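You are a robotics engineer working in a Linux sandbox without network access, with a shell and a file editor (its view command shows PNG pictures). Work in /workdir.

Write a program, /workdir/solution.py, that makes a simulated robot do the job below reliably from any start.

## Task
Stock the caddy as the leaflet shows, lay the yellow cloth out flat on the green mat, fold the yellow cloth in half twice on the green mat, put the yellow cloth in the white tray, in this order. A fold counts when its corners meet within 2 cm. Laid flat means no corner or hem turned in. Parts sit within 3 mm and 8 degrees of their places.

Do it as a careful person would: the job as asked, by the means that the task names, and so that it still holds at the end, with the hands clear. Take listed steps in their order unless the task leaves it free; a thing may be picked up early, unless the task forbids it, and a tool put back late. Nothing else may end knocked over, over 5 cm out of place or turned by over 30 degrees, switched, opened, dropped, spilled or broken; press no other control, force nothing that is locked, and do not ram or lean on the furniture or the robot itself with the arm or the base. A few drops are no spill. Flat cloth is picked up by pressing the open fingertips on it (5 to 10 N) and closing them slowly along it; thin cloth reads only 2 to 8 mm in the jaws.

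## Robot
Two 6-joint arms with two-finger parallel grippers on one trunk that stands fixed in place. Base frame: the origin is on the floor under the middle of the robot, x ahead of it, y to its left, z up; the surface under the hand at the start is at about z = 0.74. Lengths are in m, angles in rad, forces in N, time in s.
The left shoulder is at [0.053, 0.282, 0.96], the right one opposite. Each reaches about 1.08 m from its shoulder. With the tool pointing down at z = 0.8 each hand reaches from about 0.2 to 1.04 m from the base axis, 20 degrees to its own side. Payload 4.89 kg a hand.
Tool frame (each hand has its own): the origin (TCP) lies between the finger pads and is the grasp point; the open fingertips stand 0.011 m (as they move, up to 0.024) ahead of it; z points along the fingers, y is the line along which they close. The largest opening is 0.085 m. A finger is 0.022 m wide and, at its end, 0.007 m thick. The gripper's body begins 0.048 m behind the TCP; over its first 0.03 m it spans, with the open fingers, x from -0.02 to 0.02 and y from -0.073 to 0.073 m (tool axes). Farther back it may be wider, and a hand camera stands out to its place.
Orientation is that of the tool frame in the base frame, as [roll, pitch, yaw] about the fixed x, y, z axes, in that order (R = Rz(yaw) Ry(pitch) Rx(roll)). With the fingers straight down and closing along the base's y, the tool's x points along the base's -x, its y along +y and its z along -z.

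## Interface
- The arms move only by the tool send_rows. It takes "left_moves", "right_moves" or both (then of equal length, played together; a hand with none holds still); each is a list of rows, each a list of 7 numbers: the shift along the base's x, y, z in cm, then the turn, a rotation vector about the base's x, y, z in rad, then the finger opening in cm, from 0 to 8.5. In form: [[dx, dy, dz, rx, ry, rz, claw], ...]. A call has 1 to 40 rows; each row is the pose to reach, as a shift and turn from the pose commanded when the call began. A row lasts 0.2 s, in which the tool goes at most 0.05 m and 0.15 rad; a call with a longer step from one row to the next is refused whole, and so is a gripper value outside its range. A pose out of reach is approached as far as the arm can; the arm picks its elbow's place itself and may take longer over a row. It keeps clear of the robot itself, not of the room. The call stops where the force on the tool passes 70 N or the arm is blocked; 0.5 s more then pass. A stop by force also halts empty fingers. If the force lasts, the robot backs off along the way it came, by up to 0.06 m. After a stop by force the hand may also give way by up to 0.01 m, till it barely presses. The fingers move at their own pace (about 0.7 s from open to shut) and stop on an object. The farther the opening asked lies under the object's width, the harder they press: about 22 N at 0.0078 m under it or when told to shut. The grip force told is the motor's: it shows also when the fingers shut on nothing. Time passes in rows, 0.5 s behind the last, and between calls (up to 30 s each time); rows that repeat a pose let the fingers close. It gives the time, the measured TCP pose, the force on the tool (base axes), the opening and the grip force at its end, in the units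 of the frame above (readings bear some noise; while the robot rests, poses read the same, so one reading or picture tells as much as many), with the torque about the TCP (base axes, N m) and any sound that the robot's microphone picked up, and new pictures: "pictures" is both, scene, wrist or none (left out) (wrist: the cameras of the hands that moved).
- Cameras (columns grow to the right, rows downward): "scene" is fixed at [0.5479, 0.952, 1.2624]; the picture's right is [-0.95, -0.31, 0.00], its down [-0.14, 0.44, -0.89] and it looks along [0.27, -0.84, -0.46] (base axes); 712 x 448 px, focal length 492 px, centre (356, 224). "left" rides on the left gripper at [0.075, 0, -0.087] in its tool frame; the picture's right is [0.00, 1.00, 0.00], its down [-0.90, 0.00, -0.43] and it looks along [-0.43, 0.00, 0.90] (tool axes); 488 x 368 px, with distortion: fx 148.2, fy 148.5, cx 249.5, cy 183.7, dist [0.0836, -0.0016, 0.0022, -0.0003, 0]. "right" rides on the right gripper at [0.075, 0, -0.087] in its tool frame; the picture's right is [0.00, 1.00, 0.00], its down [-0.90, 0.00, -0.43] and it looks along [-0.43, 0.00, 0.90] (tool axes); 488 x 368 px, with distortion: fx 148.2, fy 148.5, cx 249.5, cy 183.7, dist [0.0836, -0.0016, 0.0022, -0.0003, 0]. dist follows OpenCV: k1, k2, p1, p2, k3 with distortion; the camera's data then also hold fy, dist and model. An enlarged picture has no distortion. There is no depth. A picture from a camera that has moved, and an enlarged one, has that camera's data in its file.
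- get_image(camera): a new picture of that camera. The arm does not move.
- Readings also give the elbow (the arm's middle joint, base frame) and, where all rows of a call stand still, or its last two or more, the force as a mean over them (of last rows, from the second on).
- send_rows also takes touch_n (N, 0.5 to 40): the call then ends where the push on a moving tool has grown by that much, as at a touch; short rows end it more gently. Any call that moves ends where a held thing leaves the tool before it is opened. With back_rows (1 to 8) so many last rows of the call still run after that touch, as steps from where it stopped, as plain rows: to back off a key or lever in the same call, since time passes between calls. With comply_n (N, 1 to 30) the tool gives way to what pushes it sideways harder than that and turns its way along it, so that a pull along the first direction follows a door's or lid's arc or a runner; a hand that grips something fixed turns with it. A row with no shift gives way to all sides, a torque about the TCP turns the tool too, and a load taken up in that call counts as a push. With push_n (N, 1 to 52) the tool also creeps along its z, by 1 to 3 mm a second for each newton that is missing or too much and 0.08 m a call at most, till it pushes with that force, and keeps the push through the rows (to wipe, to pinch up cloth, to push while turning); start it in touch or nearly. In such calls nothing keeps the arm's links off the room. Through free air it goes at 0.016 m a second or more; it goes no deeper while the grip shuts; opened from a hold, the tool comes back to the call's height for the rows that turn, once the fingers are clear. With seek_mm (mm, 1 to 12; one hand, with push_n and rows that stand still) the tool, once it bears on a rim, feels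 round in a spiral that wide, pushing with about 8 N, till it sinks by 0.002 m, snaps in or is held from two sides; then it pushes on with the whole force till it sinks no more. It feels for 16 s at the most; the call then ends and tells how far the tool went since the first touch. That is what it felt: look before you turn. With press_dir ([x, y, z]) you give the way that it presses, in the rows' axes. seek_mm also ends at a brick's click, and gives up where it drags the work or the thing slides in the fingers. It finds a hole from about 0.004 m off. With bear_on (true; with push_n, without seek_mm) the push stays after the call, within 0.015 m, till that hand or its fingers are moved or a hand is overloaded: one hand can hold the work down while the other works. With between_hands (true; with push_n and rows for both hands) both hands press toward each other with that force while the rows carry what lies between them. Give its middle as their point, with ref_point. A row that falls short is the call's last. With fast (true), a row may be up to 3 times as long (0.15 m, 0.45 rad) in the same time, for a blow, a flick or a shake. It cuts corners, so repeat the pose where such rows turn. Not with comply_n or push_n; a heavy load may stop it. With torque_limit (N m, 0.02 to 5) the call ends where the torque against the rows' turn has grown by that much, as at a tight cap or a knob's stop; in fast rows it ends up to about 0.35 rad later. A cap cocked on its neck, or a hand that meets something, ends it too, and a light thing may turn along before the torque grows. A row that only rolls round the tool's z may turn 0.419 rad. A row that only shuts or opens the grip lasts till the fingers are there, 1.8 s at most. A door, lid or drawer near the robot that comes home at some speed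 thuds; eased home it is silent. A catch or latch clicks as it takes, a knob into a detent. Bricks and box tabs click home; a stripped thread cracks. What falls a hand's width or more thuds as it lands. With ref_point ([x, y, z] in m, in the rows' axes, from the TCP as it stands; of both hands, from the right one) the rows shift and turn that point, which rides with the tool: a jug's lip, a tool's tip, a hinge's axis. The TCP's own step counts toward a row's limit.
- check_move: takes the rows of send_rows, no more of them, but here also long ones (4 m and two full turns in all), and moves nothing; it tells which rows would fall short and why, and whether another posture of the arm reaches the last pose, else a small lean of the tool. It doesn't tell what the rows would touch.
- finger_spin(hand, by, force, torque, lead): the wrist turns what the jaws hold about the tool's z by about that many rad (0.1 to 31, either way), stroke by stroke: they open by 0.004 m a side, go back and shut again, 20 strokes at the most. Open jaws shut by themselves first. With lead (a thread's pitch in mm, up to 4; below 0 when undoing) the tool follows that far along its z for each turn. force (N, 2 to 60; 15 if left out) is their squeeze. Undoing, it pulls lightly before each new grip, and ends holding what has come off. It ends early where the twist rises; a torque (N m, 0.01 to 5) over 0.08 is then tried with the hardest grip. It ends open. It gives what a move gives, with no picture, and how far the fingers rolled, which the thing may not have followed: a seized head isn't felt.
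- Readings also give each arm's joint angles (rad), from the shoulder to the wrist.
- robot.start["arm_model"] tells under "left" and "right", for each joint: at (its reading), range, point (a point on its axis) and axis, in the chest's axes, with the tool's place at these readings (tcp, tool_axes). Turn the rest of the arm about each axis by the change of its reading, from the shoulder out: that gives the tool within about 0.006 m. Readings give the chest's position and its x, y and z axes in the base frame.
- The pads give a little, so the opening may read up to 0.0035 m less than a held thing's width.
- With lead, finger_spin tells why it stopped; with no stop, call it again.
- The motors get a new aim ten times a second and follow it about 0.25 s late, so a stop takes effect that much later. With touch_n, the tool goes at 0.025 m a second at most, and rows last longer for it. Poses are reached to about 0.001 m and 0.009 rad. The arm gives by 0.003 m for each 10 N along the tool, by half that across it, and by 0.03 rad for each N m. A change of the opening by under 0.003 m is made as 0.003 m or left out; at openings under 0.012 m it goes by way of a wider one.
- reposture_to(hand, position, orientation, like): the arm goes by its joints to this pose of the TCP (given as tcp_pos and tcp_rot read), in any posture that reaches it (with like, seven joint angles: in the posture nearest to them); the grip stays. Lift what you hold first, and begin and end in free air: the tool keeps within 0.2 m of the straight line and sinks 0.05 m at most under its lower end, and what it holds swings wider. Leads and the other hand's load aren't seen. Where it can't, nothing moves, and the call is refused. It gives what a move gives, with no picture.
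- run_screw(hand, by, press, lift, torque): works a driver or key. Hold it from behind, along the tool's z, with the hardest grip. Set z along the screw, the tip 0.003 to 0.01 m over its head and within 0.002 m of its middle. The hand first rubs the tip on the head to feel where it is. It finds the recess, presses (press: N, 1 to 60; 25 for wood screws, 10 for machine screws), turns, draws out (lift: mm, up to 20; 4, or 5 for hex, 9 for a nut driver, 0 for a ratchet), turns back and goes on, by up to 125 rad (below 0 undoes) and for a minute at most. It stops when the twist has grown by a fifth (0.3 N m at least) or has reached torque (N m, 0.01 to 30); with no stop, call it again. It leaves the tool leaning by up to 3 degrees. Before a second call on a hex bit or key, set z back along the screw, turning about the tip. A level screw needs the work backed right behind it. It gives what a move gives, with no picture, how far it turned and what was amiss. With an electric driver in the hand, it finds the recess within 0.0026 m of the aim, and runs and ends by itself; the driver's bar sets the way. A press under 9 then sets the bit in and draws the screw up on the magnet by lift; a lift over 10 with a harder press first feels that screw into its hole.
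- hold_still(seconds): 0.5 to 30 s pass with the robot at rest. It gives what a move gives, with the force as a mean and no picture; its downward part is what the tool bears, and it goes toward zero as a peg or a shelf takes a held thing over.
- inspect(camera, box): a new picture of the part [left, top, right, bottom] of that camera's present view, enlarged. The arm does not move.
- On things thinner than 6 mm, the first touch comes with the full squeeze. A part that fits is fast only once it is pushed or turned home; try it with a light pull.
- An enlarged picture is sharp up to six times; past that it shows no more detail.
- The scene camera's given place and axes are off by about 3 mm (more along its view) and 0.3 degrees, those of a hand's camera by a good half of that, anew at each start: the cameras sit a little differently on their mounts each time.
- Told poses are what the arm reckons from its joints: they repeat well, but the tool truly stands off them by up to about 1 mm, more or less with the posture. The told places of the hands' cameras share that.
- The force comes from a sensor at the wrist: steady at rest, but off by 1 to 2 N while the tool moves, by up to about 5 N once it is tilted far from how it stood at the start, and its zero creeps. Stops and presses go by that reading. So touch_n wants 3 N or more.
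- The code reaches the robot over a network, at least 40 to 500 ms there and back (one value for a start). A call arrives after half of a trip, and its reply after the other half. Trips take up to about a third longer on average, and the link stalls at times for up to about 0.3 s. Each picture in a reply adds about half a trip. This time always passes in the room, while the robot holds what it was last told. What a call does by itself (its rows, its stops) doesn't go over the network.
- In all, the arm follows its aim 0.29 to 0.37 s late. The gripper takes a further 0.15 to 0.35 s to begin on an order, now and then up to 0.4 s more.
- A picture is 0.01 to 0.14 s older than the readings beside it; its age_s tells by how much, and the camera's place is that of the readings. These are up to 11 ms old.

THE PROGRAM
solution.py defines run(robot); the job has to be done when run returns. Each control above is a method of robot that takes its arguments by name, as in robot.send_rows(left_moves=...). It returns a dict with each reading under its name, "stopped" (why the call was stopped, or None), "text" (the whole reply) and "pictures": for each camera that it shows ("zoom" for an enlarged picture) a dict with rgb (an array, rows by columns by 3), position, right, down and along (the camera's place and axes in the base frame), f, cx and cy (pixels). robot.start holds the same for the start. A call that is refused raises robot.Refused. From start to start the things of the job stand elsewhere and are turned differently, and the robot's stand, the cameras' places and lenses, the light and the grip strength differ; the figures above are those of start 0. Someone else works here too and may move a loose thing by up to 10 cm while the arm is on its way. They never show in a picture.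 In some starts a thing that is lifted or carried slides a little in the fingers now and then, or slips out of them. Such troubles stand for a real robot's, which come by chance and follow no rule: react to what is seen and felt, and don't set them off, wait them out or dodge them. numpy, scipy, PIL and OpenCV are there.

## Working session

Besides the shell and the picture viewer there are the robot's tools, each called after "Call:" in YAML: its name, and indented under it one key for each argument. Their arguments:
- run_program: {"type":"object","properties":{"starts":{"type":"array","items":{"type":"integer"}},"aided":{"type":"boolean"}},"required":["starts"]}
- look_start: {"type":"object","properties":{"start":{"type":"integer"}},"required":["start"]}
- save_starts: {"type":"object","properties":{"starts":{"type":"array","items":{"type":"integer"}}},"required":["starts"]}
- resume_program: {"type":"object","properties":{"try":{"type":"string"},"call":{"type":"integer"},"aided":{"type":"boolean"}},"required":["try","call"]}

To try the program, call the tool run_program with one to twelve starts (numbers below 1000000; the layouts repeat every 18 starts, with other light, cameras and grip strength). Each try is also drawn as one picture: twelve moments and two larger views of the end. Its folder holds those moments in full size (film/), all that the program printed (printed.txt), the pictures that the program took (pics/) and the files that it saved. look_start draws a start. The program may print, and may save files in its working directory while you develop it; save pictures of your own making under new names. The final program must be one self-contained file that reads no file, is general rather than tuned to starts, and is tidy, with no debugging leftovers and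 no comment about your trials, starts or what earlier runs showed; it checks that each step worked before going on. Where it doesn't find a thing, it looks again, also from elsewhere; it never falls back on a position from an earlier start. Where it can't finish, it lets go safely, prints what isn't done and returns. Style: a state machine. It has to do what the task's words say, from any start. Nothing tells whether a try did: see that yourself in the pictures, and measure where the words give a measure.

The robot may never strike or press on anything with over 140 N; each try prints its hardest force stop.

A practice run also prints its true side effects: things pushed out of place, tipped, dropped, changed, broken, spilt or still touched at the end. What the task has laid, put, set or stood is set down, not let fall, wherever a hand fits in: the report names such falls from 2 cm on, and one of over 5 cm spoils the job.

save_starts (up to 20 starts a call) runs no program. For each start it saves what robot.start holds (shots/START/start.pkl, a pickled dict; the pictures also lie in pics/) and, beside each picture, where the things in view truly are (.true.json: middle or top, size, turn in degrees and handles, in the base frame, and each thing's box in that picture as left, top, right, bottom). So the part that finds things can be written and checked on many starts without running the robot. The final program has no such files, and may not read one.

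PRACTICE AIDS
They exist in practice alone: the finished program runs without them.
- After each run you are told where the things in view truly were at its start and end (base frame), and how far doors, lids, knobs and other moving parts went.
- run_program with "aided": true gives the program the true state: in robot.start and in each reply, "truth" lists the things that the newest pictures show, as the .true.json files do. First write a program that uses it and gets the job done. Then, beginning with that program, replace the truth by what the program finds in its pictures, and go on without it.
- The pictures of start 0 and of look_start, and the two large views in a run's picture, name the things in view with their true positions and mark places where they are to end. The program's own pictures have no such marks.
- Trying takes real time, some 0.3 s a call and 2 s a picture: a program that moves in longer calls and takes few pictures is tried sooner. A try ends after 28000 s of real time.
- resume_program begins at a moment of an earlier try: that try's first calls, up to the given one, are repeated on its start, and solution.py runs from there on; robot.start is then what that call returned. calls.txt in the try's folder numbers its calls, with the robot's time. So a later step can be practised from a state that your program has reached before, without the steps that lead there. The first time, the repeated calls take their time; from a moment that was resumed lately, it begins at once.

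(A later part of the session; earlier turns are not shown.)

View /workdir/tmp/m.png

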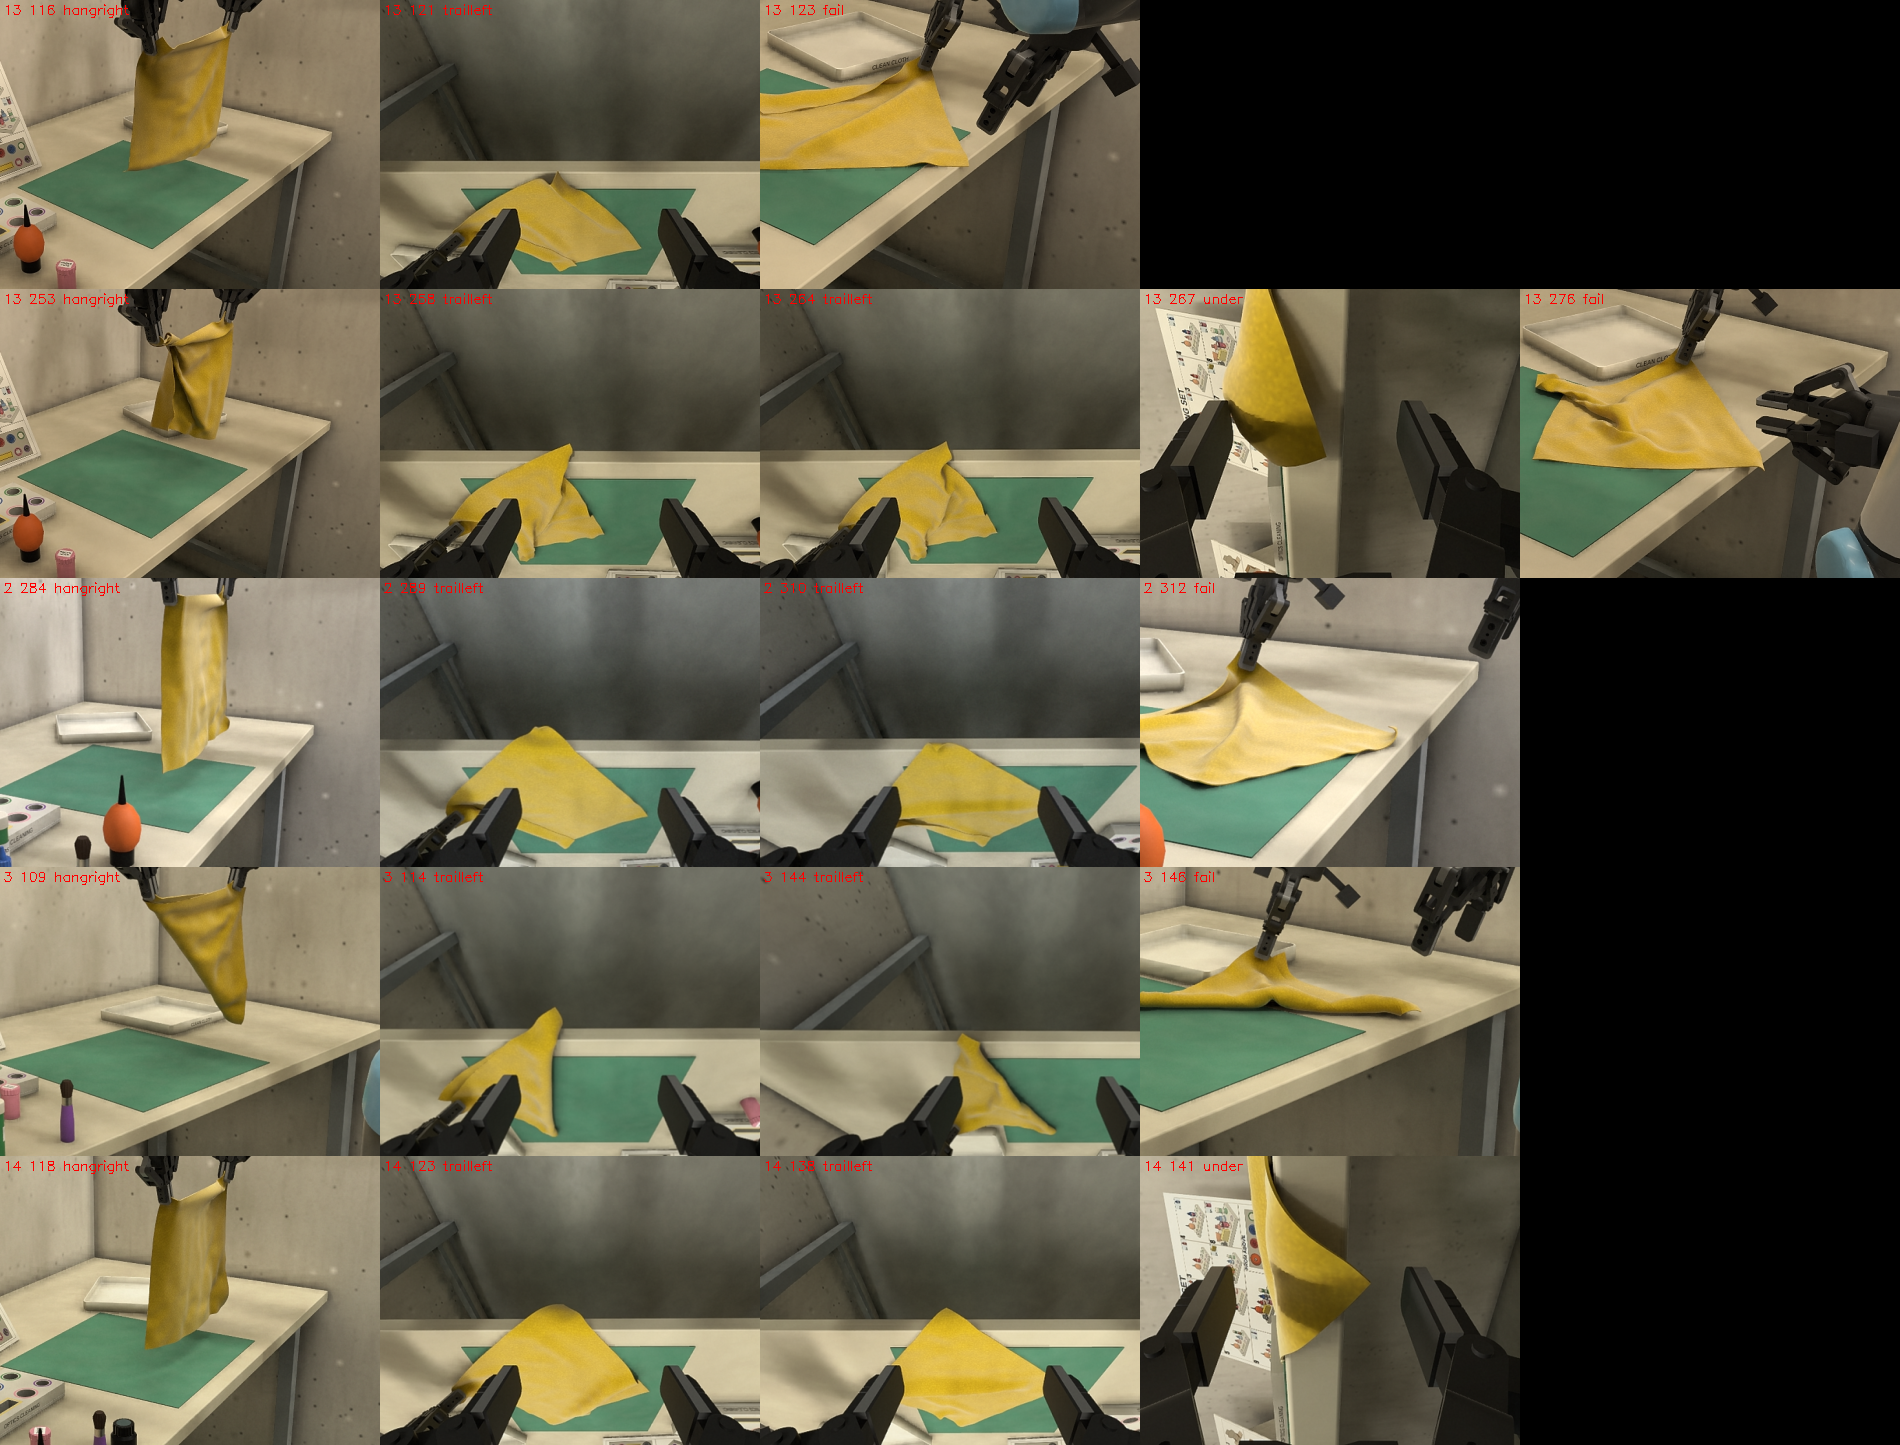

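```bash
cd /workdir && wc -l src/*.py && cat src/cloth.py
```

```text
   317 src/base.py
    80 src/base0.py
   239 src/cl3.py
   233 src/cl4.py
   259 src/cl5.py
    19 src/clear.py
   403 src/cloth.py
    48 src/clv.py
    36 src/colour.py
    16 src/drive.py
    25 src/exp1.py
    22 src/exp10.py
    28 src/exp11.py
    30 src/exp12.py
    44 src/exp13.py
    35 src/exp14.py
    37 src/exp15.py
    41 src/exp16.py
    31 src/exp17.py
    30 src/exp18.py
    21 src/exp19.py
    93 src/exp2.py
    24 src/exp20.py
    12 src/exp21.py
     9 src/exp22.py
    32 src/exp23.py
    10 src/exp24.py
    28 src/exp25.py
    26 src/exp26.py
    46 src/exp27.py
    21 src/exp28.py
   213 src/exp3.py
    24 src/exp4.py
    29 src/exp5.py
    51 src/exp6.py
    16 src/exp7.py
    24 src/exp8.py
    49 src/exp9.py
    23 src/f2.py
   184 src/hands.py
   286 src/items.py
     1 src/keys.py
    33 src/main.py
    12 src/res.py
   141 src/sight.py
     1 src/st.py
   397 src/stock.py
  3779 total


class ClothWork:
    """The states in which the cloth is spread, folded and put away. Each one returns the next.

    A pinch from above creases a corner for good, so corners are taken only where they overhang the bench's edge.
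    """

    TRAIL = heading(-0.35)      # the way in which the cloth is first drawn over the edge

    def __init__(self, rig):
        self.rig, self.hands = rig, Hands(rig)
        self.mat = self.edge = self.tray = self.sheet = self.creased = None
        self.trail_yaw, self.pinches, self.pulled, self.done = 0.0, 0, False, 0
        self.slant = {}     # for each hand, the angle between its fingers and the hem that trailed its corner

    def missing(self):
        return ["laying the cloth out flat", "folding it twice", "putting it in the tray"][self.done:]

    def begin(self):
        """Finds the mat, the bench's edge and the tray."""
        hands = self.hands
        hands.go(right=[hands.park("right")])
        for x, y in ((0.78, 0.0), (0.84, -0.08), (0.74, 0.1)):
            view = hands.look("left", vec(x, y, 1.07), 0.1, (x - 0.22, y - 0.27), (x + 0.3, y + 0.27), "mat")
            found = find_mat(view, self.rig.palette["left"])
            if found:
                break
        else:
            raise Failure("the mat doesn't show")
        self.mat, self.edge = found
        hands.wall = self.mat[1] - 0.55
        log('BENCH', self.mat, self.edge, true_thing(self.rig, 'green mat'))  #dbg
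        hands.go(left=[hands.park("left")])
        self.find_tray()
        return self.pick_up

    def find_tray(self):
        guess = self.tray.middle if self.tray else self.mat + (0.17, -0.33)
        for offset in ((0, 0), (0.05, -0.08), (-0.08, 0.08)):
            low, high = guess + offset - 0.25, guess + offset + 0.25
            view = self.hands.look("right", at(guess + offset - (0.09, 0), 1.0), 0.35, low, high, "findtray")
            tray = Tray(view, self.rig.palette["right"], low, high)
            log('TRAY', tray.score, tray.middle, tray.yaw, true_thing(self.rig, 'white tray'))  #dbg
            if tray.score > 0.45:
                self.tray = tray
                return
        raise Failure("the tray doesn't show")

    def find_cloth(self):
        """The cloth's outline from close above, wherever it lies beside the caddy."""
        low, high = (self.edge - 0.08, self.mat[1] - 0.7), self.mat + (0.35, 0.22)
        for y in (-0.22, -0.42, 0.0):
            try:
                place = vec(self.edge + 0.15, self.mat[1] + y, 1.1)
                points = self.hands.outline("right", place, 0.15, low, high, "seek").points
                near, far = points.min(0) - 0.04, points.max(0) + 0.04
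                return self.hands.outline("right", at((near + far) / 2 - (0.04, 0), 1.0), 0.2, near, far, "heap")
            except Failure as why:
                trouble = why
        raise trouble

    def hem_spots(self, outline):
        """Spots on a hem a little way from a corner, as (flaw, place, yaw, bearing of the farthest corner)."""
        for corner in outline.corners():
            for way in (1, -1):
                for distance in (80, 70, 60):
                    point, along, _ = outline.line(corner.index, way, distance - 24, distance + 25)
                    inward, yaw = way * across(along), wrap(bearing(along) - QUARTER, math.pi)
                    point = point + (0.013 + 0.004 * (self.pinches % 3)) * inward
                    fingers = point + np.outer((-0.036, 0.036), along)
                    if (fingers[:, 0].min() > self.edge + 0.006 and self.tray.outside(fingers).min() > 0.02
                            and point[1] > self.hands.wall + 0.105
                            and self.hands.least_lean("right", at(point, MAT_Z + 0.08), tool(yaw))[0] == 0):
                        rough = outline.line(corner.index, way, 5, distance + 20)[2]
                        away = 0 if self.creased is None else length(corner.tip - self.creased)
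                        yield (corner.flaw + rough / 0.001 - distance / 30 - away / 0.02, point, yaw,
                               bearing(0.75 * along + inward))

    def pick_up(self):
        """Pinches a hem near a corner: hung from there, the cloth has one corner lowest and another next."""
        outline = self.find_cloth()
        inner = np.vstack([outline.middle, (outline.middle + outline.points[::20]) / 2])
        middle = math.inf, inner[np.minimum(abs(self.tray.outside(inner)), 0.06).argmax()], 0.0, math.pi
        spots = sorted(self.hem_spots(outline), key=lambda spot: spot[0]) or [middle]
        flaw, point, yaw, farthest = spots[3 * (self.pinches // 2) % len(spots)]
        flips = [y for y in (yaw, wrap(yaw + math.pi)) if abs(y) < 2.6]
        yaw = min(flips, key=lambda y: abs(wrap(y + bearing(-self.TRAIL) - farthest - 0.5)))
        log('HEM', flaw, point, yaw, farthest, outline.corners())  #dbg
        self.pinches += 1
        self.hands.pinch(right=(point, yaw))
        self.creased = None
        self.trail_yaw = wrap(yaw + bearing(-self.TRAIL) - farthest)
        return self.first_corner

    def take_corner(self, holder, taker, y, least):
        """Pulls the cloth until its trailing corner just overhangs, and takes that with the other hand.

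        Tells whether it did: the corner has to lie open, and at least `least` from the holding hand.
        """
        hands, side = self.hands, SIDES[taker]
        held = side * hands.tip(holder)[1]

        def pull(distance):
            way = unit(hands.tip(holder)[:2] - tip)
            goal = hands.tip(holder) + at(way, 0) * distance / max(way[0], 0.6)
            goal[1] = min(goal[1], self.mat[1] + 0.145)     # clear of the caddy
            hands.go(**{holder: [(goal, self.rig.rot(holder))]}, step=0.02)

        for _ in range(24):
            place = vec(self.edge - 0.09, side * max(side * y + 0.02, min(held + 0.1, -0.02)), 0.87)
            low, high = (self.edge - 0.13, y - 0.18), (self.edge + 0.1, y + 0.18)
            outline = hands.outline(taker, place, 0.35, low, high, "trail" + taker)
            tip = outline.points[outline.points[:, 0].argmin()]
            overhang, y = self.edge - tip[0], tip[1]
            corner = outline.corner_near(tip)
            ready = 1.12 < corner.angle < 1.8 and corner.blunt < 0.006 and 0.022 < self.edge - corner.tip[0] < 0.053
            log('overhang', overhang, y, corner)  #dbg
            if overhang < (0.046 if ready else 0.022):      # a tip that droops looks blunt until it is drawn up
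                break
            pull(max(0.6 * (overhang - 0.04), 0.006 if ready else 0.009))
        distance, y = length((corner.tip if ready else tip) - hands.tip(holder)[:2]), corner.tip[1]
        log('CORNER', corner, distance)  #dbg
        if distance < least - 0.025:
            raise Failure("the cloth hangs bunched")
        if ready and (distance < least or side * (y - hands.tip(holder)[1]) < -0.085):
            return False
        if ready:
            self.slant[taker] = abs(bearing(hands.tip(holder)[:2] - corner.tip))
            log('SLANT', self.slant[taker])  #dbg
            body = outline.points[outline.points[:, 0] < self.edge - 0.006, 1].mean()
            hands.take_overhang(self.edge, comb=max(overhang - 0.034, 0),
                                **{taker: (y + np.clip(body - y, -0.006, 0.006), QUARTER)})
            if self.rig.width(taker) < hands.DOUBLED:
                return True
            hands.release(taker)
        pull(0.05)          # the bench's edge opens a tip that is turned under
        return False

    def first_corner(self):
        """Trails the hanging cloth over the bench's edge, where the left hand takes its last corner."""
        hands = self.hands
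        start = vec(self.edge - 0.06, 0.1)
        hands.go(right=[(at(hands.tip("right"), 1.1), tool(hands.yaw["right"]))])
        for twist in (0.0, 0.9, -0.9, 1.8, -1.8):
            hands.go(right=hands.swivel("right", at(start + 0.14 * self.TRAIL, 1.16), wrap(self.trail_yaw + twist)))
            marks = ((0, 1.16, 0), (0, 0.97, 0), (0.2, 0.8, 0.3), (0.27, 0.775, 0.6))
            hands.go(right=[(at(start + run * self.TRAIL, z), leaned(tool(hands.yaw["right"]), (0, 1), lean))
                            for run, z, lean in marks], step=0.035)
            if self.take_corner("right", "left", start[1] - 0.04, SIDE):
                self.pinches = 0
                return self.second_corner
            hands.go(left=[hands.park("left")])
        raise Failure("no corner trails open")

    def second_corner(self):
        """Stretches the cloth from the pinch to that corner and trails it again: a corner next to it comes last."""
        hands = self.hands
        middle, turned = hands.join(0.35, 0.35)
        hands.span -= 0.02
        hands.yaw = {"left": 0.0, "right": max(hands.yaw["right"] - turned, -hands.YAW_LIMIT)}
        turned = min(turned, 1.2)
        hands.pair((middle, 0.1, 0), turned=turned)

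        def mark(x, height, lean=0.0):
            return vec(self.edge + x, self.mat[1] - 0.08), height, lean

        hands.pair(mark(0.08, 0.29), turned=turned / 2)
        hands.stretch(mark(0.08, 0.29), 0.4)
        log('SPAN PC', hands.span); hands.side('hangCP')  #dbg
        depth = SIDE ** 2 / max(hands.span + 0.025, SIDE + 0.005)
        hands.pair(mark(-0.07, 0.29), mark(-0.07, 0.08), mark(0.05, 0.06), mark(depth - 0.12, 0.02, -0.3), step=0.035)
        y = hands.tip("left")[1] - math.sqrt(SIDE ** 2 - depth ** 2)
        hands.release("right", opening=0.03)
        if not self.take_corner("left", "right", y, 0.7 * SIDE):
            raise Failure("the second corner doesn't trail open")
        return self.third_corner

    def lift_hem(self, taker, *inward):
        """Lifts the two corners that are held, and tells whether they are the ends of a hem."""
        hands = self.hands
        lifts = {hand: [(hands.tip(hand) + 0.07 * UP, self.rig.rot(hand))] for hand in HANDS}
        lifts[taker] = [(hands.tip(taker) + (0.03, 0, 0.07), leaned(tool(QUARTER), (1, 0), 0.6))]
        hands.go(**lifts)
        _, turned = hands.join(*inward)
        hands.span = min(hands.span - 0.02, 0.225)
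        middle = vec(self.edge + 0.11, self.mat[1] - 0.03)
        hands.pair((middle, 0.2, 0), turned=turned / 2)
        taut = hands.stretch((middle, 0.33, 0), SIDE)
        log('SPAN', hands.span, taut); hands.side('hang' + taker)  #dbg
        hands.span -= 0.007
        return taut and hands.span > SIDE - 0.065

    def third_corner(self):
        """The first corner may be twisted by now, so the left hand changes it for the one under the second."""
        hands, slant = self.hands, -0.9
        self.lift_hem("right", 0.35, 0.35)
        way, goal = heading(slant), vec(self.edge - 0.042, self.mat[1])
        marks = ((-0.06, 0.33, 0), (-0.01, 0.27, 0), (0.14, 0.12, 0), (0.275, 0.03, -0.2))
        hands.pair(*[(goal + run * way + across(way) * hands.span / 2, height, lean) for run, height, lean in marks],
                   turned=slant, step=0.035)
        hands.release("left", opening=0.03)
        if not self.take_corner("right", "left", goal[1], 0.75 * SIDE):
            raise Failure("the third corner doesn't trail open")
        hands.yaw["right"] = -QUARTER
        return self.lay_out

    def lay_out(self):
        """Lifts the cloth by that hem and lays it on the mat, from the far side to the near."""
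        hands = self.hands
        if not self.lift_hem("left", *np.clip((QUARTER - self.slant["left"], self.slant["right"]), 0.5, 0.8)):
            raise Failure("the hands don't hold the two ends of a hem")

        def mark(x, height, lean):
            return self.mat + (x, 0), height, lean

        hands.pair(mark(0.02, 0.33, 0.3), mark(0.18, 0.315, 0.6), step=0.03, hold=3)
        hands.pair(mark(0.17, 0.28, 0.6), mark(0.02, 0.135, 0.6), mark(-0.09, 0.03, 0.75), mark(-0.135, 0.014, 0.8),
                   step=0.035)
        for h in HANDS: hands.close(h, 'laid')  #dbg
        hands.release(*HANDS)
        return self.check_flat

    def measure(self, x, width, depth, tag=""):
        """Looks at the cloth on the mat around `x`. It has to be a clean sheet within these limits along y and x."""
        hands, place = self.hands, vec(x - 0.03, self.mat[1], 1.04)
        hands.go(right=[hands.park("right")])
        points = hands.outline("left", place, 0.1, (self.edge - 0.06, self.mat[1] - 0.24), self.mat + 0.21).points
        self.sheet = sheet = Sheet(hands.outline("left", place, 0.1, points.min(0) - 0.02, points.max(0) + 0.02, tag))
        truth(self.rig, tag); log('SHEET', sheet)  #dbg
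        low, high = np.transpose([width, depth] * 2)
        if np.any(sheet.lengths < low) or np.any(sheet.lengths > high) or sheet.rough > 0.003:
            raise Failure("the cloth doesn't lie as it should")
        return sheet

    def check_flat(self):
        """Looks at the spread cloth and smooths out curled corners."""
        hands, limits = self.hands, (self.mat[0], (0.28, 0.31), (0.28, 0.31))
        sheet = self.measure(*limits, "flat")
        curled = [key for key, gap in sheet.gap.items() if 0.0065 < gap < 0.014]
        for key in curled:
            hand, other = HANDS[::key[1]]
            hands.go(**{other: [hands.park(other)]})
            hands.unfurl(hand, sheet.corner[key], unit(sheet.corner[key] - sheet.middle))
        if curled:
            sheet = self.measure(*limits, "wiped")
        if np.any(np.abs([*sheet.corner.values()] - self.mat) > MAT_HALF + 0.003):
            raise Failure("the cloth lies partly off the mat")
        self.creased = sheet.turned_in()
        if self.creased is not None:
            raise Failure("a corner is turned in")
        self.done = 1
        return self.fold_once

    def fold_once(self):
        """Lifts the cloth by its middle line and lays it doubled, one end just over the bench's edge."""
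        hands, corner = self.hands, self.sheet.corner
        half = self.sheet.lengths[::2].mean() / 2       # from the far corners, as slack gathers at the near ones
        ends = {hand: corner[1, side] + half * unit(corner[-1, side] - corner[1, side]) for hand, side in SIDES.items()}
        line = unit(ends["left"] - ends["right"])
        yaw = -QUARTER
        hands.go(**{hand: [(at(ends[hand], 0.9), tool(yaw))] for hand in HANDS})
        hands.pinch(**{hand: (ends[hand] - side * 0.013 * line, yaw + bearing(line) - QUARTER)
                       for hand, side in SIDES.items()})
        middle, _ = hands.join(0, 0)
        hands.yaw = {hand: yaw for hand in HANDS}
        hands.span -= 0.005
        hands.stretch((middle - (0.02, 0), 0.18, 0), SIDE - 0.01)
        log('SPAN F', hands.span)  #dbg

        def mark(y, height, lean):
            return vec(self.edge + SIDE / 2 - 0.022, self.mat[1] - y), height, lean

        hands.pair(mark(0.0, 0.18, 0), turned=-yaw / 2)
        hands.pair(mark(-0.11, 0.17, 0.2), turned=-yaw, hold=2)
        hands.pair(mark(-0.1, 0.125, 0.3), mark(0.0, 0.035, 0.6), mark(0.04, 0.016, 0.7), turned=-yaw, step=0.025)
        hands.release(*HANDS)
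        hands.pair(mark(0.0, 0.2, 0), turned=-yaw / 2)
        return self.fold_twice

    def fold_twice(self):
        """Takes the overhanging end, both layers, and carries it over onto the far end."""
        hands = self.hands
        corner = self.measure(self.edge + 0.12, (0.137, 0.158), (0.28, 0.312), "fold1").corner
        near, far = ([corner[end, side] for side in (1, -1)] for end in (-1, 1))
        overhang = self.edge - np.array(near)[:, 0]
        log('OVER', overhang)  #dbg
        if overhang.min() < 0.011 or overhang.max() > 0.036:
            raise Failure("the fold's end doesn't overhang as it should")
        hands.go(left=[(vec(self.edge - 0.05, near[0][1] + 0.08, 0.9), tool())])
        hands.take_overhang(self.edge, 0.15, **{hand: (corner[-1, side][1] - side * 0.015, -side * QUARTER)
                                                for hand, side in SIDES.items()})
        start = hands.join(0.15, 0.15)[0]
        turned = sum(bearing(left - right) - QUARTER for left, right in (near, far))
        goal = np.mean(far, 0) - (0.0105 + overhang.mean(), 0)
        for share, height, lean in ((0.13, 0.08, 0.8), (0.4, 0.125, 0.3), (0.68, 0.115, -0.1), (0.89, 0.05, -0.15)):
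            hands.pair((start + share * (goal - start), height, lean), turned=share * turned, step=0.02)
        hands.pair((goal, 0.012, -0.1), turned=turned, step=0.02, hold=1)
        hands.go(**{h: [(hands.tip(h) + (0.008, 0, 0), self.rig.rot(h), 0.018)] for h in HANDS}, hold=1)
        hands.go(**{h: [(hands.tip(h) + away, self.rig.rot(h)) for away in ((0.025, 0, 0), (0.03, 0, 0.07))]
                    for h in HANDS}, step=0.01)
        return self.check_folds

    def tow_marks(self):
        """The places and heights that lead over the tray's corner, and the hand's lean at the last of them."""
        tray = self.tray
        diagonal, nearer = (heading(tray.yaw - QUARTER / 2 - veer) for veer in (0, np.clip(tray.yaw, 0, 0.2)))
        marks = [at(tray.middle + run, TRAY_Z + height) for run, height in (
            (-0.19 * diagonal, 0.035), (-0.15 * diagonal, 0.045), (-0.06 * diagonal, 0.045), (0 * diagonal, 0.04),
            (0.055 * nearer, 0.025), (0.078 * nearer, 0.011))]
        return marks, self.hands.least_lean("right", marks[-1], tool(bearing(nearer)))[0]

    def pull_tray(self):
        """Draws the tray a little nearer by its front wall."""
        hands, tray = self.hands, self.tray
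        ahead, rot = heading(tray.yaw), tool(tray.yaw)
        spot = tray.middle - (TRAY_HALF - 0.035) * ahead
        hands.go(right=[(at(spot, z), rot, 0.07) for z in (0.84, RIM_Z + 0.01)])
        rot = self.rig.rot("right")
        hands.go(right=[(at(spot, TRAY_Z + 0.004), rot)], touch_n=10)
        hands.go(right=[(at(spot - 0.055 * ahead, TRAY_Z + 0.004), rot)], touch_n=20)
        hands.go(right=[(at(spot - 0.04 * ahead, z), rot) for z in (TRAY_Z + 0.006, 0.84)])
        self.pulled = True
        self.find_tray()

    def check_folds(self):
        self.measure(self.edge + 0.2, (0.137, 0.165), (0.137, 0.157), "fold2")
        self.done = 2
        self.hands.go(left=[self.hands.park("left")])
        self.find_tray()
        if self.tow_marks()[1] > 0.6 and not self.pulled:
            self.pull_tray()
        return self.put_away

    def put_away(self):
        """Tows the folded cloth into the tray by the corner at which its outer layer wraps the others."""
        hands, corner = self.hands, self.sheet.corner
        behind = unit(corner[1, 1] - corner[-1, -1])
        spot, rot = corner[-1, -1] + 0.026 * behind, tool(bearing(-behind))

        def low(height, opening):
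            return at(spot, MAT_Z + height) - rot[:, 2] * fingertip(opening), rot, opening

        hands.move(right=[low(0.1, 0.08), low(0.05, 0.08), low(0.002, 0.08)], hold=1)
        for opening in (0.06, 0.04, 0.025, 0.012, 0, 0):
            hands.move(right=[low(0.0015, opening)], hold=1)
        hands.close('right', 'towgrip'); log('TOWGRIP', self.rig.width('right'), self.tow_marks()[1]); truth(self.rig, 'grip')  #dbg
        if self.rig.width("right") < 0.0028:
            raise Failure("missed the folded cloth")
        marks = self.tow_marks()[0]
        marks.insert(0, at(spot + 0.02 * unit(unit(marks[0][:2] - spot) - behind), MAT_Z + 0.017))
        path, here, trailer = [], at(spot, MAT_Z), spot + 0.06 * behind
        for mark in marks:
            for place in np.linspace(here, mark, math.ceil(length(mark - here) / 0.014) + 1)[1:]:
                ahead = unit(place[:2] - trailer)
                trailer = place[:2] - 0.06 * ahead
                path.append((place, tool(bearing(ahead))))
            here = mark
        hands.go(right=path, swing=0.1)
        hands.side('tow', ['right']); truth(self.rig, 'tow')  #dbg
        hands.release("right", opening=0.026)
        hands.side('let', ['right']); truth(self.rig, 'let')  #dbg
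        ridge, rot = marks[-1] - 0.012 * at(ahead, 0), tool(bearing(across(ahead)))
        hands.go(right=[(ridge + 0.07 * UP, rot, 0.0), (ridge + 0.035 * UP, rot)], hold=1)
        self.rig.move(right=[hands.pose("right", ridge, rot)], touch_n=6)
        hands.side('pat', ['right']); truth(self.rig, 'pat')  #dbg
        hands.go(right=[(ridge + 0.09 * UP, rot)])
        return self.check_tray

    def check_tray(self):
        hands = self.hands
        self.find_tray()
        middle = self.tray.middle
        outline = hands.outline("right", at(middle - (0.09, 0), 0.95), 0.35, middle - 0.2, middle + 0.2, "tray")
        truth(self.rig, 'tray'); log('INTRAY', self.tray.outside(outline.points).max(), outline.area, cv2.minAreaRect(np.float32(outline.points))[1])  #dbg
        if self.tray.outside(outline.points).max() > 0.012:
            raise Failure("the cloth hangs out of the tray")
        self.done = 3
        hands.go(right=[hands.park("right")])
        return None

    def recover(self):
        """Trails what is still held over the bench's edge onto the mat, and clears the hands away."""
        hands, rig, self.done = self.hands, self.rig, 0
        holder = next((hand for hand in ("right", "left") if hands.holds(hand)), None)
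        for hand in HANDS:
            if hand != holder:
                rig.move(**{hand: [(None, None, max(rig.grip[hand], 0.03))]}, hold=1)
            if hands.tip(hand)[2] < 0.85:
                back = rig.pos(hand) - (0.04, 0, 0) * rig.rot(hand)[:, 2]
                rig.move(**{hand: [(back, None, None), (back + 0.1 * UP, None, None)]}, step=0.02)
        for hand in HANDS:
            if hand != holder:
                aside = vec(self.edge - 0.06, np.clip(hands.tip(hand)[1] + SIDES[hand] * 0.1, -0.4, 0.4), 0.96)
                hands.go(**{hand: [(aside, tool()), hands.park(hand)]})
        if holder:
            start, end = vec(self.edge - 0.06, -SIDES[holder] * 0.1), self.mat + (0.145, SIDES[holder] * 0.12)
            marks = ((0.3, 1.17), (0, 1.17), (0, 1.0), (0.45, 0.81), (0.8, 0.78), (1, 0.765))
            way = [(at(start + share * (end - start), z), tool()) for share, z in marks]
            hands.go(**{holder: [(at(hands.tip(holder), 1.1), tool()), *way]}, step=0.035)
            hands.release(holder, opening=0.03)
            hands.go(**{holder: [hands.park(holder)]})
        return self.pick_up if self.tray else self.begin
```

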